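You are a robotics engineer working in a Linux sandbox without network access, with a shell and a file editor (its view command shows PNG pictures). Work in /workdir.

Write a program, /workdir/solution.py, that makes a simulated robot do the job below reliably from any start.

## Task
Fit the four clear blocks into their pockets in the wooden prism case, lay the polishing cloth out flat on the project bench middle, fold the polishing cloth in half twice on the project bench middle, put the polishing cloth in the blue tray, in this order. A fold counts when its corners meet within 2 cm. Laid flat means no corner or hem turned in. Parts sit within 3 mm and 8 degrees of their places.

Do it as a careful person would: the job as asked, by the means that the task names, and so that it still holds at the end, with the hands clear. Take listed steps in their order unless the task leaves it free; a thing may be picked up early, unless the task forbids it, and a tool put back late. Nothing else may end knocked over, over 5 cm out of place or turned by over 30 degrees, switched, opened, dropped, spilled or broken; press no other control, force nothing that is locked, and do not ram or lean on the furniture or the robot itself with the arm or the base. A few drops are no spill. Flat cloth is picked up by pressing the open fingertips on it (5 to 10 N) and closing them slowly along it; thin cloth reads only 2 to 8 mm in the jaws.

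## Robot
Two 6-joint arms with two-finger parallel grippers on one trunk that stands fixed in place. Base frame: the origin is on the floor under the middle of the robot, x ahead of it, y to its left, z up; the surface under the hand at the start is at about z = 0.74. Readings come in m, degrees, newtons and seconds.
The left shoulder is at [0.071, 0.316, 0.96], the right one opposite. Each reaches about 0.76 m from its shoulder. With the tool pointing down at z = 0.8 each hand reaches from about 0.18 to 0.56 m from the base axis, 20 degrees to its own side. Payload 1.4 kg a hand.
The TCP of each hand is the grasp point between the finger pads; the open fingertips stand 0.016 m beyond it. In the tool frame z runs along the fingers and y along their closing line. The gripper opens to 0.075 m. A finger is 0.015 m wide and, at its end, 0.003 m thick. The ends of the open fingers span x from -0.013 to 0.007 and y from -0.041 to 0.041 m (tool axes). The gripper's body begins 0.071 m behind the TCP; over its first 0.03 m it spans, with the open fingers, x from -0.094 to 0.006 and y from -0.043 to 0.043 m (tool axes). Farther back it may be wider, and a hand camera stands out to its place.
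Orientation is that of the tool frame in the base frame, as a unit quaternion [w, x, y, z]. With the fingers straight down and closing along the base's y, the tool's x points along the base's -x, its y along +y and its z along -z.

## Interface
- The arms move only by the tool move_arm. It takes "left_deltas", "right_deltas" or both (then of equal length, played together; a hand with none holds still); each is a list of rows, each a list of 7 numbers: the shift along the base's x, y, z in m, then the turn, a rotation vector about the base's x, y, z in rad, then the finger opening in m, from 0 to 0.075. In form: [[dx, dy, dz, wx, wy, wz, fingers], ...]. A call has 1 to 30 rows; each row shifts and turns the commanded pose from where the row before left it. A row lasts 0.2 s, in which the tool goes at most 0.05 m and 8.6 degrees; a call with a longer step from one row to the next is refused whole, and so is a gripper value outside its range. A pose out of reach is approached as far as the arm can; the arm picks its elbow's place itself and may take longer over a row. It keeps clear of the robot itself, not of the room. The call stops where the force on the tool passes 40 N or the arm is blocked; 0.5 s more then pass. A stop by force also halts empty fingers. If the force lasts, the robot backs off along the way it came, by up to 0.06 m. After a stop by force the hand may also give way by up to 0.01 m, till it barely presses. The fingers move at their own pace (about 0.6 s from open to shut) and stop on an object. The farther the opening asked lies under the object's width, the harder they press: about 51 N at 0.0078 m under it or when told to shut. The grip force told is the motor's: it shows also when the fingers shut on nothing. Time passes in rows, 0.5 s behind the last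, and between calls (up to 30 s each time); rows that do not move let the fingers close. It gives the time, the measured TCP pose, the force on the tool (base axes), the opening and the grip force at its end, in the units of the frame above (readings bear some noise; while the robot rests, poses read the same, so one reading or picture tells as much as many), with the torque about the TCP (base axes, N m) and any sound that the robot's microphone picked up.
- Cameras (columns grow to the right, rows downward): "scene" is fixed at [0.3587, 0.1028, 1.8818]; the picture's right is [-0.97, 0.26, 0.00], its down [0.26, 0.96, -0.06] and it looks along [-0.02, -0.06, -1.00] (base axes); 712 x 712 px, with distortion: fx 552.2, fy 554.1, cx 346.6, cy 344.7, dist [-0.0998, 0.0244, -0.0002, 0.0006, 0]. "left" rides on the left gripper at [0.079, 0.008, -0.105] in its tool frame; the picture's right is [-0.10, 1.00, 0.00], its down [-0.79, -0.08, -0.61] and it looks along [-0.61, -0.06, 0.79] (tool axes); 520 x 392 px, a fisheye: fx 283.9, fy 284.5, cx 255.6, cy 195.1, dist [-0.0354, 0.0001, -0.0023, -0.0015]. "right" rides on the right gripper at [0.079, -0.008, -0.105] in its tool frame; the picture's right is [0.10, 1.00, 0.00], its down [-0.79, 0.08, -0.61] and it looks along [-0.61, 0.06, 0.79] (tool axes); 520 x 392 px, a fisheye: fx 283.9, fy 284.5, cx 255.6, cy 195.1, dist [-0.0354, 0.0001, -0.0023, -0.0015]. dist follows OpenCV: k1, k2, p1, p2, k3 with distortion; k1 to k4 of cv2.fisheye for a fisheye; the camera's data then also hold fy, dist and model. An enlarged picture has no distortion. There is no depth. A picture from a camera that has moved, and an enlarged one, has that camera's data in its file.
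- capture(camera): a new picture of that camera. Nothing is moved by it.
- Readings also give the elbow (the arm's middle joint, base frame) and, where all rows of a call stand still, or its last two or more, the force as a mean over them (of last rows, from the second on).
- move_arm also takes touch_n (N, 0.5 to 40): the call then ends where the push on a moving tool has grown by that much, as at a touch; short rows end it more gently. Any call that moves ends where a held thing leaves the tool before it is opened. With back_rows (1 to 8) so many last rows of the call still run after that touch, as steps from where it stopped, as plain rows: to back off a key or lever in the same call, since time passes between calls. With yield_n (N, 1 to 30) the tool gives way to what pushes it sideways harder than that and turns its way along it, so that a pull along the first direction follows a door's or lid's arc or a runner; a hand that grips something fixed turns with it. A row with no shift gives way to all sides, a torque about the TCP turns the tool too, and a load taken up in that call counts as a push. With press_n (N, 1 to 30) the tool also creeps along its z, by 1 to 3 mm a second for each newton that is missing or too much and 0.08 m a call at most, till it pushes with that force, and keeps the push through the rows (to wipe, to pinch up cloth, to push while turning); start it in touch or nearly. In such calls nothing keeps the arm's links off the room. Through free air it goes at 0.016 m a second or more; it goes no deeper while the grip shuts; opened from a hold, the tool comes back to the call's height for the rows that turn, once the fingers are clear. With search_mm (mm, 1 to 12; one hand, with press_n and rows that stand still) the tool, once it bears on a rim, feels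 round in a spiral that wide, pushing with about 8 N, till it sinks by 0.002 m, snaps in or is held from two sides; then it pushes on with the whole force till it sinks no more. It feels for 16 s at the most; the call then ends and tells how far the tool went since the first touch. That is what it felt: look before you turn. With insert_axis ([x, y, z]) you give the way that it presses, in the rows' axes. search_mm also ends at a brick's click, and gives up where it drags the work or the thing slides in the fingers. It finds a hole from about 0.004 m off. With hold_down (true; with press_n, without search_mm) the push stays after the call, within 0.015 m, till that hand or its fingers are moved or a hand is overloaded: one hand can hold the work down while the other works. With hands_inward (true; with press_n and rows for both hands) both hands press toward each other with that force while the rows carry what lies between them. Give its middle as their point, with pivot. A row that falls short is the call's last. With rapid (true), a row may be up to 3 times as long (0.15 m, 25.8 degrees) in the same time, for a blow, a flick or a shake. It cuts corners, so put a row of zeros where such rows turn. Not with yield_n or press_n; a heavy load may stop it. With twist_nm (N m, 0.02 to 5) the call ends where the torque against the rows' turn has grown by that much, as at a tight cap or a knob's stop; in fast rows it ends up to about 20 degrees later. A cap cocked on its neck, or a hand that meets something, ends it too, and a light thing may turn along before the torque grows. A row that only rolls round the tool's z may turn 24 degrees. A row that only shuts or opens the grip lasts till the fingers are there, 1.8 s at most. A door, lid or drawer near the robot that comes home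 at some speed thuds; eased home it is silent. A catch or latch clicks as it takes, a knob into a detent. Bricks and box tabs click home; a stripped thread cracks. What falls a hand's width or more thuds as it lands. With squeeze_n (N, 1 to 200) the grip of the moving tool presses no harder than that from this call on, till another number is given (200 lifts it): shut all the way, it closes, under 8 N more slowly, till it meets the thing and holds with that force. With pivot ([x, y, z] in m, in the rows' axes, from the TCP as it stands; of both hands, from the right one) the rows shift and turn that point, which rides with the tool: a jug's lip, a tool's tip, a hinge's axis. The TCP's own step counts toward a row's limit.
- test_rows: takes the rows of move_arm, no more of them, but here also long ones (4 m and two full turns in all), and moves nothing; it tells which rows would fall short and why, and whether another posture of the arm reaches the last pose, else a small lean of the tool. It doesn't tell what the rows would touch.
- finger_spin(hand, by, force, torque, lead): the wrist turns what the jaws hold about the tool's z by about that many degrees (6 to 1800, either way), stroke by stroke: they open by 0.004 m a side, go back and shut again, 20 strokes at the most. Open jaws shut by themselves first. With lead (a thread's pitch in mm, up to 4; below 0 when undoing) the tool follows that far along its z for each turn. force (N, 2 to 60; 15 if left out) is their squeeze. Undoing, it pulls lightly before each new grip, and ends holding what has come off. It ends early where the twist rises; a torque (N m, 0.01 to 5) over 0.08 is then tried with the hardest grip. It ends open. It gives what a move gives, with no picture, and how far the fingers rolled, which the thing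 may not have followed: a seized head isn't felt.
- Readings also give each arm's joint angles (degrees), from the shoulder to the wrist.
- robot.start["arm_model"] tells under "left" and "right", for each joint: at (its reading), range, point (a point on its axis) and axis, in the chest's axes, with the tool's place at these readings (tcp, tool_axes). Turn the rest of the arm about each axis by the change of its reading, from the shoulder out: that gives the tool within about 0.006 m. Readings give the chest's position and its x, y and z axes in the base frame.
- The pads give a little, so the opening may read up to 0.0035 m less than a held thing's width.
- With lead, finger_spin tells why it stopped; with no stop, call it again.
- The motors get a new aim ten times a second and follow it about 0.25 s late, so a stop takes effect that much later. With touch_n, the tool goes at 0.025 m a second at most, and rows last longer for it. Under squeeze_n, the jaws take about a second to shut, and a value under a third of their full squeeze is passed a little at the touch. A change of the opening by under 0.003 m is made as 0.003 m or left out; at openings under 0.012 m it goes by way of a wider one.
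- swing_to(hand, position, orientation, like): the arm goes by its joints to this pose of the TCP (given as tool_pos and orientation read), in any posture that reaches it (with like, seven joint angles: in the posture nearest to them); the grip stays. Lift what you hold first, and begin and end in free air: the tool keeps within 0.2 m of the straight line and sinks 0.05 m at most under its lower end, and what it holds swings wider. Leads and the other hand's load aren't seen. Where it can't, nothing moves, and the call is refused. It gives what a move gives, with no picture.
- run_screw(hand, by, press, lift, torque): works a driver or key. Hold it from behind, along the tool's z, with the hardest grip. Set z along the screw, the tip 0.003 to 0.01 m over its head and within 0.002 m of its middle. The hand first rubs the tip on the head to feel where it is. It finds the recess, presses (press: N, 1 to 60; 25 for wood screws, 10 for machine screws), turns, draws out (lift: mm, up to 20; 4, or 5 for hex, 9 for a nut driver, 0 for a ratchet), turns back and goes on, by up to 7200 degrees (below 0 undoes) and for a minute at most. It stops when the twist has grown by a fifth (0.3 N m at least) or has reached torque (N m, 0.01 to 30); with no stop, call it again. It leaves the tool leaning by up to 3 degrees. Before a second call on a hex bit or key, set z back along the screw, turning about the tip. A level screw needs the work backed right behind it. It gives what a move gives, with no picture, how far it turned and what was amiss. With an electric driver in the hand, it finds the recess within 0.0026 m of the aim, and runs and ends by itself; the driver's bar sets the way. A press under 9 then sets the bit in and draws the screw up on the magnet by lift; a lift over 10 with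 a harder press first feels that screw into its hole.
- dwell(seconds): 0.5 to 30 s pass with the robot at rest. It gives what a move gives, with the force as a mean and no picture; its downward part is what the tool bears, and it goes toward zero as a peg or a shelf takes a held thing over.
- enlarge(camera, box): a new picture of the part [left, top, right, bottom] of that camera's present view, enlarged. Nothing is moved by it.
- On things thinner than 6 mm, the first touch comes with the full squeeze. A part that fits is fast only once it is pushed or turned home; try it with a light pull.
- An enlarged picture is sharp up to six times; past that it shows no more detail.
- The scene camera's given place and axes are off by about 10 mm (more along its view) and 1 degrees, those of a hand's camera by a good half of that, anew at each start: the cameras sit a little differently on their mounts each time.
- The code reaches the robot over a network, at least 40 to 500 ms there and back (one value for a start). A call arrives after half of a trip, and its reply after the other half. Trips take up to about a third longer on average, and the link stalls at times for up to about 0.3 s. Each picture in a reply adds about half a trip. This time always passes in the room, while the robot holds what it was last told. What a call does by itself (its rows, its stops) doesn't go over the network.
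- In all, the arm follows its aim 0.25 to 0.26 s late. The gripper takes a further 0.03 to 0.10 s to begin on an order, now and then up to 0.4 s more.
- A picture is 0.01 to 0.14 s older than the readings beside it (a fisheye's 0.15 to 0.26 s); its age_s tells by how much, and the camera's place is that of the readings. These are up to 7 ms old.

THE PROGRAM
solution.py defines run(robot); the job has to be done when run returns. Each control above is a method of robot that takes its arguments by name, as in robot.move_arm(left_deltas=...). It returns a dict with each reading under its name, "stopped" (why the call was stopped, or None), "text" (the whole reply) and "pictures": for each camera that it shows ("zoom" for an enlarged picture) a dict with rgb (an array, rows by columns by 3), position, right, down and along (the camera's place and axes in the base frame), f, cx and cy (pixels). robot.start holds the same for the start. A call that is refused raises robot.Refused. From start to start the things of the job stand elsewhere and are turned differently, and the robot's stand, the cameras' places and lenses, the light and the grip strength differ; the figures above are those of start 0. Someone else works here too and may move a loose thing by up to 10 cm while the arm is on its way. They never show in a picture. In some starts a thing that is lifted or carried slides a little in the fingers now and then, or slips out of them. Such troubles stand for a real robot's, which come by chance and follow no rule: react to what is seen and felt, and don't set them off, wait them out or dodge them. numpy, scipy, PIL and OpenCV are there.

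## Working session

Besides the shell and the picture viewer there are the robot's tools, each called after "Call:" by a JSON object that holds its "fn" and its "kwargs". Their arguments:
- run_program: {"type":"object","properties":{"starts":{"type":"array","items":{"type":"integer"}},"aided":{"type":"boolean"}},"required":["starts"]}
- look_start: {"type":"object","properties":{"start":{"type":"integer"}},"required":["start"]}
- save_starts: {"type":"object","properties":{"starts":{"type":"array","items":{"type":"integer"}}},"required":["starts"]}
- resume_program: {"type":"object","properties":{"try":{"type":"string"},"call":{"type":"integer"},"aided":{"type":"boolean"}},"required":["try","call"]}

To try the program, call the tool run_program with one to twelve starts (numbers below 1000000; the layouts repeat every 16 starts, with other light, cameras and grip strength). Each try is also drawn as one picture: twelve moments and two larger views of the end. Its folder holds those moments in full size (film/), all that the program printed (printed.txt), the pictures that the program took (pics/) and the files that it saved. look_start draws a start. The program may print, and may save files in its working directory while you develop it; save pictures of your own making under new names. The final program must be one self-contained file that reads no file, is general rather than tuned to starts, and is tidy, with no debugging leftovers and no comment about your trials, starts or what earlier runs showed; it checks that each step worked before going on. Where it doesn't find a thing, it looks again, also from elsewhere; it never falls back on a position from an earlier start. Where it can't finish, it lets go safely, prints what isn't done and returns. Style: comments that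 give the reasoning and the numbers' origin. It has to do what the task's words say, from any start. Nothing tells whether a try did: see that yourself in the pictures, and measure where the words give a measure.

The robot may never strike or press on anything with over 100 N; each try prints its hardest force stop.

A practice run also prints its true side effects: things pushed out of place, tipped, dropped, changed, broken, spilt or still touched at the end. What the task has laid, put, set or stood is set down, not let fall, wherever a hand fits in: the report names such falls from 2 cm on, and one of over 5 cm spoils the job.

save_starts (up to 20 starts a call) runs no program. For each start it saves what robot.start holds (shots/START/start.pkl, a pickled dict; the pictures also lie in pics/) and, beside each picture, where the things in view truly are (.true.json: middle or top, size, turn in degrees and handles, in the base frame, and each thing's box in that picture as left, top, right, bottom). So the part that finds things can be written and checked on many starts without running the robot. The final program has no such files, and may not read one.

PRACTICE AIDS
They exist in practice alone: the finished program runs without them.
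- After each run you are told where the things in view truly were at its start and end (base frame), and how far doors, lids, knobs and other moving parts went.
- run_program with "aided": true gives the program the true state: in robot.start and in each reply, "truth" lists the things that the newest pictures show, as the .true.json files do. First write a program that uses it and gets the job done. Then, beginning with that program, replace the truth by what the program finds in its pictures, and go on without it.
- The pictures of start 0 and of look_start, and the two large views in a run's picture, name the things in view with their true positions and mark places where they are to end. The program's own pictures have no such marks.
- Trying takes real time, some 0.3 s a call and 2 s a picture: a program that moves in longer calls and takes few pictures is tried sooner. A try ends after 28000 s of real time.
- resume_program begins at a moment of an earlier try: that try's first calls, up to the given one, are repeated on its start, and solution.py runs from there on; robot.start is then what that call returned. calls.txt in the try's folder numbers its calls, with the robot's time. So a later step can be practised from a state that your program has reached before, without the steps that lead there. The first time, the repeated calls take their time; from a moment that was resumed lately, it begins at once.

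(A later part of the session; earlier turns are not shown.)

```bash
cd /workdir; wc -l src/[a-z]_*.py src/dev.py; cat src/a_geom.py src/b_motion.py
```

```text
   275 src/a_geom.py
   264 src/b_motion.py
   292 src/c_fit.py
    86 src/d_calib.py
    82 src/e_room.py
    99 src/f_blocks.py
   172 src/g_plan.py
   141 src/h_setup.py
   361 src/i_blockjob.py
   123 src/j_cloth.py
   223 src/k_clothhands.py
   349 src/l_clothjob.py
    67 src/dev.py
  2534 total
import functools
import itertools
import math
import re
from collections import namedtuple

import cv2
import numpy as np
from scipy import linalg, ndimage
from scipy.optimize import least_squares, linear_sum_assignment, minimize
from scipy.spatial.distance import cdist
from scipy.spatial.transform import Rotation

# ---------------------------------------------------------------------------
# Geometry. Poses are 4 x 4 matrices; lengths are in m and angles in rad.
# ---------------------------------------------------------------------------

DEG = math.pi / 180
EX, EY, EZ = np.eye(3)
BENCH_Z = 0.74        # the bench's top, from the robot's description
TIP = 0.016           # the fingertips stand this far beyond the TCP
OPEN = 0.075          # the widest opening of a gripper


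def vec(*values):
    return np.array(values, float)


def unit(v):
    return v / (np.linalg.norm(v) + 1e-12)


def cross2(a, b):
    return a[..., 0] * b[..., 1] - a[..., 1] * b[..., 0]


def heading(v):
    return np.arctan2(v[1], v[0])


def along(angle):
    """The level unit vector with this heading."""
    return vec(math.cos(angle), math.sin(angle), 0.0)


def wrap(angle, period=2 * math.pi):
    return (angle + period / 2) % period - period / 2


def turn(rotvec):
    return cv2.Rodrigues(np.asarray(rotvec, float))[0]


def rotvec_of(R):
    return Rotation.from_matrix(R).as_rotvec()


def pose(R=None, p=(0, 0, 0)):
    T = np.eye(4)
    if R is not None:
        T[:3, :3] = R
    T[:3, 3] = p
    return T


def inverse(T):
    return pose(T[:3, :3].T, -T[:3, :3].T @ T[:3, 3])


def apply(T, points):
    return np.asarray(points) @ T[:3, :3].T + T[:3, 3]


def shifted(T, shift):
    return pose(T[:3, :3], T[:3, 3] + shift)


def raised(T, dz):
    return shifted(T, EZ * dz)


def nudged(T, x):
    """T turned by x[3:] about its own origin and shifted by x[:3] (outer axes)."""
    return pose(turn(x[3:6]) @ T[:3, :3], T[:3, 3] + x[:3])


def gap(A, B):
    """The six numbers for which nudged(A, gap) is B."""
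    return np.r_[B[:3, 3] - A[:3, 3], rotvec_of(B[:3, :3] @ A[:3, :3].T)]


def level_pose(x, y, z, yaw):
    return pose(turn(EZ * yaw), (x, y, z))


def tool_axes(facing, lean=0.0):
    """Fingers down, the hand's camera looking toward the heading `facing`, the jaws
    closing across it. `lean` swings the fingertips forward, about the closing line."""
    return turn(EZ * facing) @ turn(EY * (math.pi - lean))


# ---------------------------------------------------------------------------
# The arm. The numbers are robot.start["arm_model"] of the left arm, turned back
# to zero readings, in the base frame; the right arm is its mirror image.
# ---------------------------------------------------------------------------

JOINT_POINTS = np.array([[0.06, 0.3, 0.96], [0.08, 0.3, 0.96], [0.08, 0.3, 1.224],
                         [0.02, 0.3, 1.469], [0.02, 0.3, 1.543], [0.02, 0.3, 1.543]])
JOINT_AXES = np.array([-EZ, EY, EY, EY, -EX, EY])
TOOL_AT_ZERO = pose(np.array([[1.0, 0, 0], [0, 0, -1], [0, 1, 0]]), (0.064, 0.1337, 1.543))
JOINT_LOW = vec(-148, -88, 2, -88, 2, -118) * DEG
JOINT_HIGH = vec(173, 118, 175, 88, 178, 118) * DEG
MIRROR = np.diag([1.0, -1.0, 1.0, 1.0])


def link_frames(q):
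    """How far each link of the left arm is carried from its place at zero readings."""
    frames, T = [], np.eye(4)
    for angle, point, axis in zip(q, JOINT_POINTS, JOINT_AXES):
        R = turn(axis * angle)
        T = T @ pose(R, point - R @ point)
        frames.append(T)
    return frames


def forward(side, q):
    T = link_frames(q)[-1] @ TOOL_AT_ZERO
    return T if side == "left" else MIRROR @ T @ MIRROR


def joints_for(side, T):
    """The elbow-up joint angles for a tool pose, limits aside; too far off, the arm is straight."""
    if side == "right":
        T = MIRROR @ T @ MIRROR
    wrist = apply(T, apply(inverse(TOOL_AT_ZERO), JOINT_POINTS[5])) - JOINT_POINTS[0]
    azimuth = heading(wrist)
    R = turn(-EZ * azimuth) @ T[:3, :3]
    q5 = math.acos(np.clip(-R[1, 2], -1, 1))
    pitch = math.atan2(R[0, 2], R[2, 2]) % (2 * math.pi)
    upper, fore, crank, last = 0.264, math.hypot(0.06, 0.245), math.atan2(0.06, 0.245), 0.074
    r = math.hypot(wrist[0], wrist[1]) - 0.02 - last * math.sin(pitch)
    z = wrist[2] - last * math.cos(pitch)
    cosine = np.clip((r * r + z * z - upper ** 2 - fore ** 2) / (2 * upper * fore), -1, 1)
    bend = math.acos(cosine)
    q2 = math.atan2(r, z) - math.atan2(fore * math.sin(bend), upper + fore * cosine)
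    rest = turn(EX * q5) @ turn(-EY * pitch) @ R @ TOOL_AT_ZERO[:3, :3].T
    return vec(-azimuth, q2, bend + crank, pitch - q2 - bend - crank, q5,
               math.atan2(rest[0, 2], rest[0, 0]))


def spare(q):
    """By how much the tightest joint stays inside its range (< 0: out of reach).
    The elbow counts from 25 degrees, as the arm is stretched straight at 14."""
    return min((q - JOINT_LOW).min(), (JOINT_HIGH - q).min(), q[2] - 25 * DEG)


def box_points(low, high, counts):
    grid = np.meshgrid(*[np.linspace(a, b, n) for a, b, n in zip(low, high, counts)])
    return np.stack(grid, -1).reshape(-1, 3)


# A finger's corners (tool axes, y from its inner face): a wedge, measured in the hand's pictures.
FINGER = np.array([[0.006, 0, TIP], [0.006, 0.003, TIP], [-0.001, 0, TIP], [-0.001, 0.003, TIP],
                   [0.006, 0, -0.06], [0.006, 0.028, -0.06], [-0.055, 0, -0.06], [-0.055, 0.02, -0.06]])
# The hand behind its fingers (tool axes): the jaws' rail and body, the wrist, and the camera.
HAND_BODY = np.r_[box_points((-0.05, -0.055, -0.075), (0.008, 0.055, -0.06), (3, 5, 2)),
                  box_points((-0.094, -0.043, -0.21), (0.006, 0.043, -0.071), (4, 3, 4)),
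                  box_points((0.06, -0.028, -0.13), (0.1, 0.028, -0.092), (2, 3, 2))]


def fingers_at(opening):
    return [(FINGER + EY * opening / 2) * vec(1, side, 1) for side in (1, -1)]


def finger_points(opening):
    """Points along the fingers' edges, closest together toward the tips."""
    shares = vec(0, 0.06, 0.13, 0.22, 0.33, 0.48, 0.7, 1)[:, None, None]
    return np.concatenate([(finger[:4] + (finger[4:] - finger[:4]) * shares).reshape(-1, 3)
                           for finger in fingers_at(opening)])


HAND_OUTLINE = np.r_[HAND_BODY, finger_points(0.04)[::3]]


def distance_to_line(points, a, b):
    """From each point to the straight piece a-b."""
    share = np.clip((points - a) @ (b - a) / ((b - a) @ (b - a) + 1e-12), 0, 1)
    return np.linalg.norm(points - a - share[..., None] * (b - a), axis=-1)


def self_clearance(q):
    """How far the hand stays off the upper arm, the shoulder, the camera mast and the plate that
    carries the shoulders, beyond the margins at which test_rows begins to object."""
    frames = link_frames(q)
    points = apply(frames[-1] @ TOOL_AT_ZERO, HAND_OUTLINE)
    x, y, z = points.T
    upper_arm = apply(frames[0], JOINT_POINTS[1]), apply(frames[1], JOINT_POINTS[2])
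    return min(distance_to_line(points, *upper_arm).min() - 0.058,
               distance_to_line(points, JOINT_POINTS[0] - 0.08 * EZ, JOINT_POINTS[0]).min() - 0.078,
               np.hypot(x, y).min() - 0.09,
               np.max([x - 0.18, np.abs(y) - 0.45, 0.78 - z, z - 0.846], 0).min())


# ---------------------------------------------------------------------------
# Pictures
# ---------------------------------------------------------------------------

class View:
    """A picture with its lens. `given` is the camera pose that came with it (x right,
    y down, z along); `T` is the best knowledge of where the camera truly was."""

    def __init__(self, picture):
        self.rgb = picture["rgb"]
        self.size = vec(self.rgb.shape[1], self.rgb.shape[0])
        self.f = vec(picture["f"], picture.get("fy", picture["f"]))
        self.centre = vec(picture["cx"], picture["cy"])
        self.model = picture.get("model")
        self.dist = np.array(picture.get("dist", np.zeros(5)), float)
        u, _, vt = np.linalg.svd(np.array([picture["right"], picture["down"], picture["along"]]).T)
        self.given = pose(u @ vt, picture["position"])
        self.T = self.given
        self.blind = None     # a mask of the pixels that the hand itself covers

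    def pixels_of(self, local):
        """Pixels of points in the camera's own frame."""
        k, xy, z = self.dist, local[..., :2], local[..., 2:]
        if self.model == "fisheye":
            r = np.linalg.norm(xy, axis=-1, keepdims=True) + 1e-12
            a = np.arctan2(r, z)
            a2 = np.minimum(a * a, 2.0)
            xy = xy / r * a * (1 + a2 * (k[0] + a2 * (k[1] + a2 * (k[2] + a2 * k[3]))))
        else:
            xy = xy / np.maximum(z, 1e-4)
            if self.model:
                x, y = xy[..., 0], xy[..., 1]
                r2 = np.minimum(x * x + y * y, 2.0)
                gain = 1 + r2 * (k[0] + r2 * (k[1] + r2 * k[4]))
                xy = np.stack([x * gain + 2 * k[2] * x * y + k[3] * (r2 + 2 * x * x),
                               y * gain + 2 * k[3] * x * y + k[2] * (r2 + 2 * y * y)], -1)
        return xy * self.f + self.centre

    def project(self, points):
        return self.pixels_of(apply(inverse(self.T), points))

    def rays(self, pixels):
        """Unit directions (base axes) in which these pixels look."""
        pixels = np.asarray(pixels, float)
        xy = ((pixels - self.centre) / self.f).reshape(-1, 1, 2)
        if self.model == "fisheye":
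            xy = cv2.fisheye.undistortPoints(xy, np.eye(3), self.dist)
        elif self.model:
            xy = cv2.undistortPoints(xy, np.eye(3), self.dist)
        d = np.c_[xy.reshape(-1, 2), np.ones(len(xy))] @ self.T[:3, :3].T
        return (d / np.linalg.norm(d, axis=1, keepdims=True)).reshape(pixels.shape[:-1] + (3,))

    def on_level(self, pixels, z):
        """Where these pixels' rays meet the level plane at height z."""
        d = self.rays(pixels)
        return self.T[:3, 3] + d * ((z - self.T[2, 3]) / np.minimum(d[..., 2:], -1e-3))

    def shows(self, pixels, margin=2):
        return np.all((pixels >= margin) & (pixels <= self.size - 1 - margin), axis=-1)

    def hidden(self, pixels):
        if self.blind is None:
            return np.zeros(pixels.shape[:-1], bool)
        cells = np.clip(np.round(pixels), 0, self.size - 1).astype(int)
        return self.blind[cells[..., 1], cells[..., 0]] > 0


def sample(image, pixels):
    """Bilinear values of an image at an array of pixel places."""
    flat = np.ascontiguousarray(pixels, np.float32).reshape(-1, pixels.shape[-2], 2)
    values = cv2.remap(image, flat, None, cv2.INTER_LINEAR, borderMode=cv2.BORDER_REPLICATE)
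    return values.reshape(pixels.shape[:-1] + image.shape[2:])


# ---------------------------------------------------------------------------
# Moving the arms
# ---------------------------------------------------------------------------

class Trouble(Exception):
    """A step that cannot be finished."""


# Where the camera sits on the left tool, from the robot's description.
CAMERA_AXES = np.array([[-0.0975, 0.9952, 0.0], [-0.7869, -0.0771, -0.6122], [-0.6093, -0.0597, 0.7907]])
CAMERA_MOUNT = pose(Rotation.from_matrix(CAMERA_AXES.T).as_matrix(), (0.0793, 0.0077, -0.1046))
# Measured on this kind of arm, joint by joint: friction leaves the motor this far short of its
# command, and the gears' play leaves the link this far short of the motor.
STICKING = vec(0.22, 0.8, 0.48, 0.35, 0.34, 0.35) * DEG
GEAR_PLAY = vec(0.145, 0.055, 0.0, 0.0, 0.07, 0.03) * DEG
LAG = STICKING + GEAR_PLAY
STIFFNESS = vec(80, 80, 80, 10, 10, 10)     # N m for each rad that a joint is held off its command


class Hand:
    """One arm. `at` is where its tool truly is, `aim` where it was last sent. Each joint's command
    runs ahead of the aim by `lead`, in the way that the joint moves, to make up for its lag."""

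    def __init__(self, side, reply):
        self.side = side
        self.sign = 1 if side == "left" else -1
        self.shoulder = JOINT_POINTS[0] * vec(1, self.sign, 1)
        self.mount = CAMERA_MOUNT if side == "left" else MIRROR @ CAMERA_MOUNT @ np.diag([-1.0, 1, 1, 1])
        self.drawn_mount = self.mount
        self.lens = View(reply["pictures"][side])
        self.base = np.eye(4)       # how the arm as a whole is out of place, and each joint's zero
        self.offsets = np.zeros(6)
        self.gear_side = np.zeros(6)
        self.lead = np.zeros(6)
        self.motors = None
        self.grip = OPEN
        self.read(reply)
        self.command = self.aim = self.reading

    def read(self, reply):
        w, x, y, z = reply[self.side + "_orientation"]
        self.reading = pose(Rotation.from_quat([x, y, z, w]).as_matrix(), reply[self.side + "_tool_pos"])
        self.opening = reply[self.side + "_opening"]
        self.force = np.array(reply.get(self.side + "_mean force", reply[self.side + "_force"]), float)
        motors = joints_for(self.side, self.reading)
        if self.motors is not None:
            self.gear_side = np.clip(self.gear_side + (motors - self.motors) / (0.13 * DEG), -1, 1)
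        self.motors = motors

    @property
    def links(self):
        """The joint angles, but for the offsets that calibration finds."""
        return self.motors - GEAR_PLAY * self.gear_side

    @property
    def at(self):
        return self.pose_at(self.links)

    def pose_at(self, q):
        return self.base @ forward(self.side, q + self.offsets)

    def joints(self, T):
        return joints_for(self.side, inverse(self.base) @ T) - self.offsets

    def own_view(self, picture):
        """A picture just taken by this hand's camera, with the fingers and their rail masked."""
        view = View(picture)
        view.T, view.links = self.at @ self.mount, self.links
        view.blind = np.zeros(view.rgb.shape[:2], np.uint8)
        rail = np.array([[x, y, -0.056] for x in (0.006, -0.03) for y in np.linspace(-0.065, 0.065, 7)])
        for part in fingers_at(self.opening) + [np.r_[rail, rail - 0.05 * EZ]]:
            padded = (part[:, None] + 0.0012 * np.r_[np.eye(3), -np.eye(3)]).reshape(-1, 3)
            pixels = np.clip(view.project(apply(self.at, padded)), -2e4, 2e4)
            cv2.fillConvexPoly(view.blind, cv2.convexHull(np.round(pixels).astype(np.int32)), 1)
        view.blind[ndimage.binary_dilation(view.rgb.max(2) == 0, iterations=3)] = 1      # the lens's black corners
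        return view

    def reaches(self, *poses, margin=2 * DEG):
        return all(spare(q) >= margin and self_clearance(q) > 0 for q in map(self.joints, poses))

    def bulk(self, T):
        """The hand and forearm at T, as the middles and radii of balls that cover them."""
        frames = link_frames(self.joints(T))
        elbow, wrist, palm = (apply(frames[i], JOINT_POINTS[i + 1]) * vec(1, self.sign, 1) for i in (1, 2, 3))
        return (np.r_[apply(T, HAND_OUTLINE), np.linspace(elbow, wrist, 6), [palm]],
                np.r_[np.full(len(HAND_OUTLINE), 0.008), np.full(7, 0.05)])

    def pressing(self, T, newtons):
        """The aim at which fingertips that rest on the bench at T press straight down, without sliding."""
        q = self.joints(T)
        heights = vec(*(apply(self.pose_at(q + 1e-4 * e), TIP * EZ)[2] for e in np.eye(6)))
        return self.pose_at(q - newtons * (heights - apply(T, TIP * EZ)[2]) / 1e-4 / STIFFNESS)

    def next_command(self, T):
        """Takes T as the new aim. A joint's lead changes sides within about 0.15 degrees of travel."""
        q = self.joints(T)
        travel = q - self.joints(self.aim)
        limit = np.maximum(LAG, np.abs(self.lead) - np.abs(travel) / 4)
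        self.lead = np.clip(self.lead + travel * LAG / (0.075 * DEG), -limit, limit)
        self.aim = T
        return forward(self.side, np.clip(q + self.lead, JOINT_LOW, JOINT_HIGH))

    def trim_lead(self):
        """Sets the leads so that the joints that are still off their aim move onto it."""
        error = self.joints(self.aim) - self.links
        way = np.sign(error)
        wanted = way * np.maximum(0.85 * LAG, way * (self.lead + 0.85 * error))
        self.lead = np.where(np.abs(error) > vec(0.025, 0.03, 0.04, 0.07, 0.07, 0.12) * DEG, wanted, self.lead)


def space_between(first, second):
    return (cdist(first[0], second[0]) - first[1][:, None] - second[1]).min()


def between(A, B, share):
    return nudged(A, gap(A, B) * share)


def rows_needed(A, B, speed):
    """Rows last 0.2 s and may hold 0.05 m and 8.6 degrees; some of that is left for the lead."""
    step = gap(A, B)
    return max(1, math.ceil(max(np.linalg.norm(step[:3]) / min(0.2 * speed, 0.04),
                                np.linalg.norm(step[3:]) / (7 * DEG)) - 1e-6))


def line(A, B, speed=0.2, rows=None):
    rows = rows or rows_needed(A, B, speed)
    return [between(A, B, (i + 1) / rows) for i in range(rows)]


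def sweep(hand, A, B, speed=0.2):
    """A way from A to B that turns the wrist as the joints allow. The TCP swings round the shoulder;
    where that leaves the reach it follows the joints' own arc, but never goes lower."""
    qa, qb = hand.joints(A), hand.joints(B)
    shoulder = hand.shoulder * vec(1, 1, 0)
    a, b = (vec(np.linalg.norm(p[:2]), heading(p), p[2]) for p in (A[:3, 3] - shoulder, B[:3, 3] - shoulder))
    rows = rows_needed(A, B, speed)
    while True:
        shares = np.arange(1, rows + 1)[:, None] / rows
        arc = [hand.pose_at(q) for q in qa + (qb - qa) * shares]
        way = [pose(T[:3, :3], shoulder + along(azimuth) * radius + EZ * z)
               for T, (radius, azimuth, z) in zip(arc, a + (b - a) * shares)]
        if min(spare(hand.joints(T)) for T in way) < min(DEG, spare(qa), spare(qb)) - 1e-6:
            way = [raised(T, max(0, S[2, 3] - T[2, 3])) for T, S in zip(arc, way)]
        if all(rows_needed(P, Q, speed) == 1 for P, Q in zip([A] + way, way)) or rows > 150:
            return way
        rows += 1 + rows // 8


def eased(start, way):
    """The way with its last row drawn out over three, so that the arm does not swing past."""
    before = way[-2] if len(way) > 1 else start
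    return way[:-1] + [between(before, way[-1], share) for share in (0.62, 0.9, 1.0)]


class Rig:
    """The robot, moved and seen in true base coordinates as far as they are known."""

    def __init__(self, robot):
        self.robot = robot
        self.left, self.right = Hand("left", robot.start), Hand("right", robot.start)
        self.hands = (self.left, self.right)
        self.scene = View(robot.start["pictures"]["scene"])

    def note(self, reply):
        for hand in self.hands:
            hand.read(reply)
        return reply

    def play(self, ways, grips=None, **options):
        """Moves hands through lists of true poses, one a row. `grips` gives a hand one opening,
        or one for each row. Returns why the move was stopped, or None."""
        count = max(len(way) for way in ways.values())
        grips = {hand: np.clip(np.broadcast_to((grips or {}).get(hand, hand.grip), count), 0, OPEN) for hand in ways}
        done = 0
        while done < count:
            deltas, passed = {hand.side + "_deltas": [] for hand in ways}, {hand: [] for hand in ways}
            for i in range(done, done + math.ceil((count - done) / math.ceil((count - done) / 30))):
                for hand, way in ways.items():
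                    step = gap(hand.command, hand.next_command(way[min(i, len(way) - 1)]))
                    step /= max(1, np.linalg.norm(step[:3]) / 0.0495, np.linalg.norm(step[3:]) / (8.5 * DEG))
                    hand.command, hand.grip = nudged(hand.command, step), float(grips[hand][i])
                    deltas[hand.side + "_deltas"].append([float(v) for v in step] + [hand.grip])
                    passed[hand].append((hand.command, hand.aim, hand.lead, hand.grip))
                done = i + 1
            reply = self.note(self.robot.move_arm(**deltas, **options))
            short = re.search(r"(left|right) hand out of reach.*?row (\d+)", reply["text"])
            if reply["stopped"] or short:
                for hand in ways:
                    if short:       # the row that fell short was the call's last
                        hand.command, hand.aim, hand.lead, hand.grip = passed[hand][int(short[2]) - 1]
                    if not short or short[1] == hand.side:
                        hand.command, hand.aim, hand.lead = hand.reading, hand.at, np.zeros(6)
                return reply["stopped"] or "out of reach"
        return None

    def move(self, hand, *poses, speed=0.2, grip=None, **options):
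        """Straight moves through the poses."""
        way = []
        for T in poses:
            way += line(way[-1] if way else hand.aim, T, speed)
        return self.play({hand: eased(hand.aim, way)}, None if grip is None else {hand: grip}, **options)

    def home_in(self, hand, *poses, speed=0.06):
        """Moves through poses that lie along one way. While the joints keep their directions they keep
        their errors too, so what is missed at each pose is allowed for at the next. Gives that miss."""
        miss = np.zeros(3)
        for T in poses:
            if self.move(hand, shifted(T, -miss), speed=speed):
                break
            miss = np.clip(gap(hand.aim, hand.at)[:3], -0.004, 0.004)
        return miss

    def settle(self, *hands, within=0.001, tries=3):
        """Works off what friction has left of the last move."""
        for _ in range(tries):
            errors = {hand: gap(hand.at, hand.aim) for hand in hands}
            off = [hand for hand, e in errors.items()
                   if np.linalg.norm(e[:3]) > within or np.linalg.norm(e[3:]) > within * 12]
            if not off:
                return
            for hand in off:
                hand.trim_lead()
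            self.play({hand: [hand.aim] * 2 for hand in off})

    def set_grip(self, hand, opening, rows=1, **options):
        return self.play({hand: [hand.aim] * rows}, {hand: np.linspace(hand.grip, opening, rows + 1)[1:]}, **options)

    def allows(self, hand, way):
        """Asks the robot whether the hand can go through this way from where it is."""
        stride = max(3, math.ceil(len(way) / 28))
        marks = [hand.command] + [forward(hand.side, hand.joints(T)) for T in way[::-1][::stride][::-1]]
        rows = [[float(v) for v in gap(A, B)] + [hand.grip] for A, B in zip(marks, marks[1:])]
        try:
            return "fall short" not in self.robot.test_rows(**{hand.side + "_deltas": rows})["text"]
        except self.robot.Refused:
            return False

    def reset_command(self, hand):
        """Pressing leaves the command somewhere unknown; swing_to, in free air, sets it outright."""
        x, y, z, w = Rotation.from_matrix(hand.reading[:3, :3]).as_quat()
        hand.command, hand.aim, hand.lead = hand.reading, hand.at, np.zeros(6)
        self.note(self.robot.swing_to(hand=hand.side, position=hand.command[:3, 3].tolist(),
                                      orientation=[float(v) for v in (w, x, y, z)]))

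    def look(self, hand=None, points=None):
        """A new picture by a hand's camera, or by the scene camera; enlarged round any points given."""
        camera, lens = (hand.side, hand.lens) if hand else ("scene", self.scene)
        if points is None:
            picture = self.robot.capture(camera=camera)["pictures"][camera]
        else:
            pixels = lens.pixels_of(apply(inverse(hand.at @ hand.mount if hand else lens.T), points))
            low, high = pixels.min(0), pixels.max(0)
            half = np.clip((high - low).max() / 2, lens.size[0] / 14, lens.size[1] / 2 - 1)
            middle = np.clip((low + high) / 2, half, lens.size - 1 - half)
            box = [int(round(v)) for v in np.r_[middle - half, middle + half]]
            picture = self.robot.enlarge(camera=camera, box=box)["pictures"]["zoom"]
        if hand:
            return hand.own_view(picture)
        view = View(picture)
        view.T = self.scene.T
        return view
```

```bash
cd /workdir; cat src/j_cloth.py src/k_clothhands.py
```

```text
# ---------------------------------------------------------------------------
# Seeing the cloth
# ---------------------------------------------------------------------------

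SIDE = 0.35

Tip = namedtuple("Tip", "place inward clean")      # clean: from 0 to 1, how like a corner of the cloth it is


def redness(rgb):
    return np.log((rgb[..., 0] + 8) / (rgb[..., 1] + 8))


def line_through(points):
    """The line that fits the points: their middle, its direction from first to last, and how far they stray."""
    middle = points.mean(0)
    _, spreads, axes = np.linalg.svd(points - middle, full_matrices=False)
    return middle, axes[0] * np.sign(axes[0] @ (points[-1] - points[0])), spreads[1] / math.sqrt(len(points))


class Lie:
    """How the cloth lies, by its outline seen from above."""

    def __init__(self, view, low, high, bare=0.05):
        """`bare` is the redness of the bench."""
        self.bounds, self.bare = (low, high), bare
        self.plan, mask = self.cloth_in(view)
        plan = self.plan
        self.cloth_at_first = mask
        core = blobs_in(ndimage.binary_opening(mask, iterations=5), 0.003, plan.step)
        if not core:
            raise Trouble("the cloth can't be seen")
        self.mask = ndimage.binary_fill_holes(ndimage.binary_dilation(core[0], iterations=15, mask=ndimage.binary_opening(mask)))
        contour = max(cv2.findContours(self.mask.astype(np.uint8), cv2.RETR_EXTERNAL, cv2.CHAIN_APPROX_NONE)[0], key=len)
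        if cv2.contourArea(contour, oriented=True) < 0:
            contour = np.ascontiguousarray(contour[::-1])
        self.rim = plan.place(contour[:, 0])        # anticlockwise
        self.vertices = plan.place(cv2.approxPolyDP(contour, 5, True)[:, 0])
        self.share = self.mask.sum() * plan.step ** 2 / SIDE ** 2
        self.middle = plan.xy[self.mask].mean(0)
        self.depths = cv2.distanceTransform(self.mask.astype(np.uint8), cv2.DIST_L2, 5) * plan.step

    def cloth_in(self, view):
        plan = Plan(view, *self.bounds, 0.001, BENCH_Z + 0.002)
        return plan, plan.seen & (redness(cv2.GaussianBlur(plan.rgb, (0, 0), 0.8)) > self.bare + CLOTH_RED)

    def strayed(self, view):
        """The area of cloth that a later view shows outside this outline; parts of it may be hidden."""
        outside = self.cloth_in(view)[1] & ~ndimage.binary_dilation(self.cloth_at_first, iterations=3)
        return ndimage.binary_opening(outside).sum() * self.plan.step ** 2

    def depth(self, points):
        """How far points lie inside the outline; 0 outside."""
        return sample(self.depths, (np.asarray(points)[..., :2] - self.plan.low) / self.plan.step)

    def rim_from(self, point):
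        return np.roll(self.rim, -np.linalg.norm(self.rim - point, axis=1).argmin(), 0)

    def tips(self):
        """The pointed places of the outline. At a corner of the cloth two straight hems meet squarely."""
        tips = []
        for point in self.vertices:
            rim = self.rim_from(point)
            (a, onward, stray_a), (b, back, stray_b) = line_through(rim[6:55]), line_through(rim[-6:-55:-1])
            angle = (heading(back) - heading(onward)) % (2 * math.pi)
            if 0 < angle < 145 * DEG:
                meeting = a + onward * cross2(b - a, back) / cross2(onward, back)
                blunt = np.linalg.norm(rim - meeting, axis=1).min()
                clean = math.exp(-((angle - 90 * DEG) / (22 * DEG)) ** 2 - ((stray_a + stray_b) / 0.005) ** 2 - (blunt / 0.011) ** 2)
                tips.append(Tip(meeting if blunt < 0.005 else point, unit(onward + back), clean))
        return tips

    def bulge(self, a, b):
        """How far the shorter stretch of the outline between two of its points strays from a straight line."""
        rim = self.rim_from(a)
        end = np.linalg.norm(rim - b, axis=1).argmin()
        return min(np.abs(cross2(part - a, unit(b - a))).max() for part in (rim[:end + 1], rim[end:]))

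    def quadrangle(self):
        """The four corners (anticlockwise) at which lines along the outline's sides meet, and how far
        that figure and the outline are apart at the worst place."""
        corners = cv2.boxPoints(cv2.minAreaRect(self.rim.astype(np.float32))).astype(float)
        corners = corners[::int(np.sign(cross2(corners[1] - corners[0], corners[2] - corners[1])))]
        for _ in range(3):
            lines = []
            for a, b in zip(corners, np.roll(corners, -1, 0)):
                nearest = cdist(np.linspace(a, b, 41)[4:-4], self.rim).argmin(1)
                lines.append(line_through(self.rim[nearest])[:2])
            corners = np.array([p + u * cross2(q - p, v) / (cross2(u, v) + 1e-9) for (p, u), (q, v) in zip(lines[-1:] + lines, lines)])
        return corners, self.shortfall(corners)

    def full_square(self):
        """The corners (anticlockwise) of the cloth's full square, laid along as much of the outline as can be."""
        def misfit(placing):
            beyond = np.abs((self.rim[::4] - placing[:2]) @ turn(EZ * placing[2])[:2, :2]).max(1) - SIDE / 2
            return (np.minimum(np.abs(beyond), 0.008) + np.maximum(beyond, 0) / 2).mean()

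        placings = []
        for yaw in np.arange(0, 90, 1.5) * DEG:
            axes = turn(EZ * yaw)[:2, :2]
            flush = np.array([(self.rim @ axes).min(0) + SIDE / 2 + 0.002, (self.rim @ axes).max(0) - SIDE / 2 - 0.002])
            placings += [np.r_[axes @ middle, yaw] for middle in itertools.product(*flush.T)]
        first = min(placings, key=misfit)
        best = minimize(misfit, first, method="Nelder-Mead", options={"initial_simplex": first + np.r_[np.zeros((1, 3)), np.diag([0.003, 0.003, 0.02])]}).x
        return np.array([best[:2] + along(best[2] + angle * DEG)[:2] * SIDE / math.sqrt(2) for angle in (45, 135, 225, 315)])

    def shortfall(self, corners):
        """How far a figure with these corners and the outline are apart at the worst place."""
        apart = cdist(np.linspace(corners, np.roll(corners, -1, 0), 100).reshape(-1, 2), self.rim)
        return max(apart.min(0).max(), apart.min(1).max())


def side_lengths(corners):
    return np.linalg.norm(np.roll(corners, -1, 0) - corners, axis=1)


def halving_line(corners, direction):
    """The middles of the two opposite sides whose connection runs most nearly in this direction."""
    middles = at_height((corners + np.roll(corners, -1, 0)) / 2, BENCH_Z)
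    first = max(range(4), key=lambda i: unit(middles[i - 2] - middles[i]) @ along(direction))
    return middles[first], middles[first - 2]


# ---------------------------------------------------------------------------
# Handling cloth. Moves are given for the fingertips; the hands lean as their reach demands.
# ---------------------------------------------------------------------------

FINGERTIP = vec(0.004, 0, TIP)
PINCH_SPAN = 0.04       # a narrower pinch often fails to raise a pleat in this cloth
PINCH_FORCE = 8.0

# Where the fingertips are to be. `roll` tips the wrist to the right of `facing`; `lean` is free if not given.
Goal = namedtuple("Goal", "tip facing roll lean", defaults=(0.0, None))


def fingertip(T):
    return apply(T, FINGERTIP)


def tip_pose(goal, facing, lean):
    R = turn(along(facing) * goal.roll) @ tool_axes(facing, lean)
    return pose(R, goal.tip - R @ FINGERTIP)


def goal_of(T):
    facing, roll = wrap(heading(T[:3, 1]) - math.pi / 2), math.asin(T[2, 1])
    return Goal(fingertip(T), facing, roll, math.atan2(T[:3, 2] @ along(facing), -T[2, 2] / math.cos(roll)))


def stance_of(T):
    return vec(*goal_of(T)[1::2])


class ClothHands:
    def __init__(self, place):
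        self.place, self.rig, self.room = place, place.rig, place.room
        self.facing_play = 30 * DEG

    def strain(self, hand, goal, stance, other=None):
        """How awkward a stance (facing, lean) is at a goal; from 50 on it can't be taken.
        `other` is the bulk of the other arm."""
        T = tip_pose(goal, *stance)
        q = hand.joints(T)
        margins = vec((spare(q) - 2 * DEG) / (12 * DEG), self_clearance(q) / 0.02,
                      (self.room.body_clearance(hand, T) - 0.005) / 0.02,
                      1 if other is None else (space_between(hand.bulk(T), other) - 0.015) / 0.04)
        leaning = (stance[1] - 10 * DEG) / (40 * DEG) if goal.lean is None else (stance[1] - goal.lean) / (8 * DEG)
        return ((wrap(stance[0] - goal.facing) / self.facing_play) ** 2 + leaning ** 2
                + 3 * (np.maximum(0, 1 - margins) ** 2).sum() + 50 * (margins.min() < 0))

    def best_stance(self, hand, goal, near=None, other=None):
        """(strain, stance) at a goal; the search starts from the stance `near`."""
        def best_of(stances):
            return min((self.strain(hand, goal, stance, other), *stance) for stance in stances)

        best = best_of([(goal.facing, goal.lean or 0.0)] + ([] if near is None else [near]))
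        if best[0] > 50 or near is None:
            best = min(best, best_of(itertools.product(goal.facing + vec(-50, -25, 0, 25, 50) * DEG, np.arange(-16, 90, 11) * DEG)))
        for step in vec(8, 4, 2) * DEG:
            while (nearby := best_of(best[1:] + step * np.array([[1, 0], [-1, 0], [0, 1], [0, -1]])))[0] < best[0]:
                best = nearby
        return best[0], vec(*best[1:])

    def poses_for(self, goals, near=None):
        """The summed strain and the tool poses for {hand: goal}, with the arms clear of each other."""
        stances, strains = {hand: near and stance_of(near[hand]) for hand in goals}, {}
        bulks = {}
        for hand in list(goals) * len(goals):
            other = next((bulk for owner, bulk in bulks.items() if owner is not hand), None)
            strains[hand], stances[hand] = self.best_stance(hand, goals[hand], stances[hand], other)
            bulks[hand] = hand.bulk(tip_pose(goals[hand], *stances[hand]))
            if len(bulks) == 2 and space_between(*bulks.values()) > 0.055:
                break
        return sum(strains.values()), {hand: tip_pose(goals[hand], *stances[hand]) for hand in goals}

    def steady(self, stations):
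        """A hand that changes its lean twists what it has pinched. Finds for each hand the way round and the one
        lean that suit all stations best; gives the strain, and the stations with that filled in."""
        options = {}
        for hand in stations[0]:
            rated = []
            for sense, lean in itertools.product((1, -1), np.arange(-20, 46, 5) * DEG):
                goals = [Goal(tip, facing + (sense < 0) * math.pi, roll * sense, lean) for tip, facing, roll, _ in (s[hand] for s in stations)]
                rated.append((sum(self.strain(hand, goal, goal[1::2]) for goal in goals) + (lean / (60 * DEG)) ** 2, goals))
            options[hand] = [(strain, goals, [hand.bulk(tip_pose(goal, *goal[1::2])) for goal in goals])
                             for strain, goals in sorted(rated, key=lambda option: option[0])[:12]]

        def together(pair):
            spaces = [space_between(*bulks) for bulks in zip(*(option[2] for option in pair))] if len(pair) == 2 else []
            return sum(option[0] for option in pair) + sum(3 * max(0, 1 - (space - 0.015) / 0.04) ** 2 + 50 * (space < 0.015) for space in spaces)

        best = min(itertools.product(*options.values()), key=together)
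        return together(best), [dict(zip(options, goals)) for goals in zip(*(option[1] for option in best))]

    def lead(self, *stations, speed=0.12):
        """Leads hands together through stations, each {hand: goal}. Says whether they got there."""
        hands = list(stations[0])
        poses, ways = {hand: hand.aim for hand in hands}, {hand: [] for hand in hands}
        last = np.array([np.hstack(goal_of(hand.aim)[:3]) for hand in hands])
        for station in stations:
            end = np.array([np.hstack(station[hand][:3]) for hand in hands])
            end[:, 3] = last[:, 3] + wrap(end[:, 3] - last[:, 3])
            pieces = int(max(np.linalg.norm((end - last)[:, :3], axis=1).max() / 0.06, np.abs(end - last)[:, 3].max() / (15 * DEG))) + 1
            for marks in np.linspace(last, end, pieces + 1)[1:]:
                strain, onward = self.poses_for({hand: Goal(mark[:3], *mark[3:], station[hand].lean) for hand, mark in zip(hands, marks)}, poses)
                if strain > 50:
                    log('  strained', marks.ravel(), [stance_of(T) / DEG for T in onward.values()])
                rows = max(rows_needed(poses[hand], onward[hand], speed) for hand in hands)
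                for hand in hands:
                    ways[hand] += line(poses[hand], onward[hand], rows=rows)
                poses = onward
            last = end
        return self.follow({hand: eased(hand.aim, way) for hand, way in ways.items()})

    def follow(self, ways):
        """Plays ways to their end. The robot stops when a pleat settles in the jaws just as when it slips out;
        the hands go on in both cases, and the next picture tells how the cloth lies."""
        for _ in range(4):
            stopped = self.rig.play(ways)
            if stopped:
                log('  STOP', stopped, [l for l in self.rig.robot.last['text'].split('\n') if 'row' in l], [hand.opening for hand in ways])
            if not stopped or "left the" not in stopped:
                break
            row = np.argmin(sum(np.array([np.linalg.norm(gap(hand.at, T)[:3]) for T in way]) for hand, way in ways.items()))
            ways = {hand: way[row:] for hand, way in ways.items()}
        return not stopped

    def grip_for(self, hand, lie, point, facing):
        """(strain, pose) of the pinch nearest to a point that has both fingertips 8 mm inside the outline."""
        spots = at_height(box_points((-0.05, -0.05, 0), (0.05, 0.05, 0), (51, 51, 1))[:, :2] + point[:2], BENCH_Z)
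        # Leaning as far as the bench allows, a hand reaches 0.63 m from its shoulder.
        costs = np.linalg.norm(spots[:, :2] - point[:2], axis=1) + 3 * np.maximum(0, np.linalg.norm((spots - hand.shoulder)[:, :2], axis=1) - 0.63)
        tip, stance = spots[np.argmin(costs + (lie.depth(spots) < 0.015))], None
        for _ in range(2):
            strain, stance = self.best_stance(hand, Goal(tip, facing), stance)
            across = along(stance[0] + math.pi / 2) * (PINCH_SPAN / 2 + 0.0015)
            tip = spots[np.argmin(costs + 20 * np.maximum(0, 0.008 - np.minimum(lie.depth(spots + across), lie.depth(spots - across))))]
        T = tip_pose(Goal(tip, facing), *stance)
        return strain + 50 * (self.room.clearance(apply(raised(T, 0.004), finger_points(PINCH_SPAN)), bench=False) < 0.003), T

    def holds(self, hand):
        """Shut on nothing the jaws read 0; one pleat of this cloth reads 1.6 mm."""
        return hand.opening > 0.0007

    def hover(self, poses, span=PINCH_SPAN):
        """Takes hands through free air to just over their pinches."""
        goals = {hand: goal_of(raised(T, 0.085))._replace(lean=None) for hand, T in poses.items()}
        ways = {hand: free_way(self.room, hand, hand.aim, T) for hand, T in self.poses_for(goals, poses)[1].items()}
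        if self.rig.play(ways, {hand: span for hand in ways}):
            log('  STOP hover', [l for l in self.rig.robot.last['text'].split('\n') if 'row' in l])

    def pinch(self, poses, force=PINCH_FORCE):
        """Presses the open fingertips on the cloth and shuts them slowly; says whether they all hold it."""
        rig, poses = self.rig, dict(poses)
        self.lead({hand: goal_of(raised(T, 0.035)) for hand, T in poses.items()}, {hand: goal_of(raised(T, 0.012)) for hand, T in poses.items()})
        ways = {}
        for hand, T in poses.items():
            log('   miss', (gap(raised(T, 0.012), hand.at) * S6).round(1))
            poses[hand] = T = shifted(T, -np.clip(gap(hand.aim, hand.at)[:3], -0.004, 0.004) * vec(1, 1, 0))
            ways[hand] = line(hand.aim, T, rows=2) + line(T, hand.pressing(T, force), rows=3)
        if rig.play({hand: way + way[-1:] * 9 for hand, way in ways.items()}, {hand: hand.grip * np.r_[np.ones(6), np.linspace(1, 0, 8)] for hand in ways}):
            log('  STOP pinch', rig.robot.last['stopped'])
            rig.play({hand: way[-1:] * 4 for hand, way in ways.items()}, {hand: np.linspace(hand.opening, 0, 4) for hand in ways})
        for hand, T in poses.items():
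            log('  ', rig.robot.n, hand.side, 'shut', (gap(T, hand.at) * S6).round(1), 'F', hand.force, hand.opening, rig.robot.last[hand.side + '_grasp_force'], (stance_of(T) / DEG).round())
        self.follow({hand: line(hand.aim, T, rows=2) + [raised(T, 0.012)] for hand, T in poses.items()})
        log('   up', [hand.opening for hand in poses])
        return all(map(self.holds, poses))

    def undo_pinch(self, outward, span=PINCH_SPAN):
        """Sets pinched cloth down and opens the jaws while they press on it, which pulls the pleat flat.
        Each hand gives way in its direction `outward`, so that its inner finger stays where it is."""
        if any(fingertip(hand.aim)[2] > BENCH_Z + 0.03 for hand in outward):
            return self.let_go(*outward)
        ways, jaws = {}, np.r_[0, 0, 0, np.linspace(0.014, span + 0.004, 5), [span + 0.004] * 5]
        for hand, direction in outward.items():
            T = raised(hand.aim, BENCH_Z - fingertip(hand.aim)[2])
            across = T[:3, 1] * (T[:3, 1] @ direction)
            steps = [shifted(T, across * opening / 2) for opening in jaws[2:9]]
            ways[hand] = [T, hand.pressing(T, PINCH_FORCE / 2)] + [hand.pressing(step, PINCH_FORCE) for step in steps]
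            ways[hand] += [steps[-1]] + line(steps[-1], raised(steps[-1], 0.04), rows=3)
        if self.rig.play(ways, {hand: jaws for hand in ways}):
            log('  STOP undo', self.rig.robot.last['stopped'])
            self.let_go(*outward, span=span)

    def stretch(self, span):
        """Moves the hands apart till the cloth between them is taut, which shows as their lag behind their
        aims (about 2 N at 6 mm each). Gives the distance of the fingertips with that pull eased."""
        left, right = self.rig.hands
        apart = unit(fingertip(left.aim) - fingertip(right.aim))
        while True:
            distance = (fingertip(left.at) - fingertip(right.at)) @ apart
            lag = (fingertip(left.aim) - fingertip(right.aim)) @ apart - distance
            if lag > 0.012 or distance > 1.4 * SIDE or not (self.holds(left) and self.holds(right)):
                return distance - 0.25 * lag
            step = 0.009 + max(0, span - distance) / 2
            if not self.lead({hand: goal_of(shifted(hand.aim, apart * hand.sign * step)) for hand in (left, right)}, speed=0.08):
                return distance

    def let_go(self, *hands, span=PINCH_SPAN):
        """Opens the jaws and draws the fingers out along themselves."""
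        self.rig.play({hand: [hand.aim] * 4 for hand in hands}, {hand: np.linspace(0.014, span, 4) for hand in hands})
        self.lead({hand: goal_of(shifted(hand.aim, 0.02 * EZ - 0.04 * hand.aim[:3, 2])) for hand in hands})

    def shove(self, grips, middle, to, turned):
        """Slides and turns folded cloth under the open fingertips; its plies hold to each other better than
        to the bench. `grips` gives each hand its goal on the cloth, whose `middle` is to go `to`."""
        self.facing_play = 5 * DEG
        reach = max(np.linalg.norm(goal.tip - middle) for goal in grips.values())
        count = int(max(abs(turned) / (4.5 * DEG), (np.linalg.norm(to - middle) + abs(turned) * reach) / 0.014)) + 1
        steps = []
        for share in np.arange(count + 1) / count:
            carried = pose(turn(EZ * turned * share), middle + (to - middle) * share + 0.004 * EZ)
            goals = {hand: Goal(apply(carried, goal.tip - middle), goal.facing + turned * share) for hand, goal in grips.items()}
            steps.append(self.poses_for(goals, steps[-1] if steps else None)[1])
        self.hover(steps[0], OPEN)
        self.lead({hand: goal_of(raised(T, 0.014)) for hand, T in steps[0].items()})
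        ways = {}
        for hand in grips:
            pressed = [hand.pressing(step[hand], 7) for step in steps]
            ways[hand] = (line(hand.aim, steps[0][hand], rows=2) + line(steps[0][hand], pressed[0], rows=3) + pressed[1:] + pressed[-1:]
                          + line(steps[-1][hand], raised(steps[-1][hand], 0.04), rows=4))
        self.follow(ways)
        log(' shove', [hand.side for hand in grips], turned / DEG)
```

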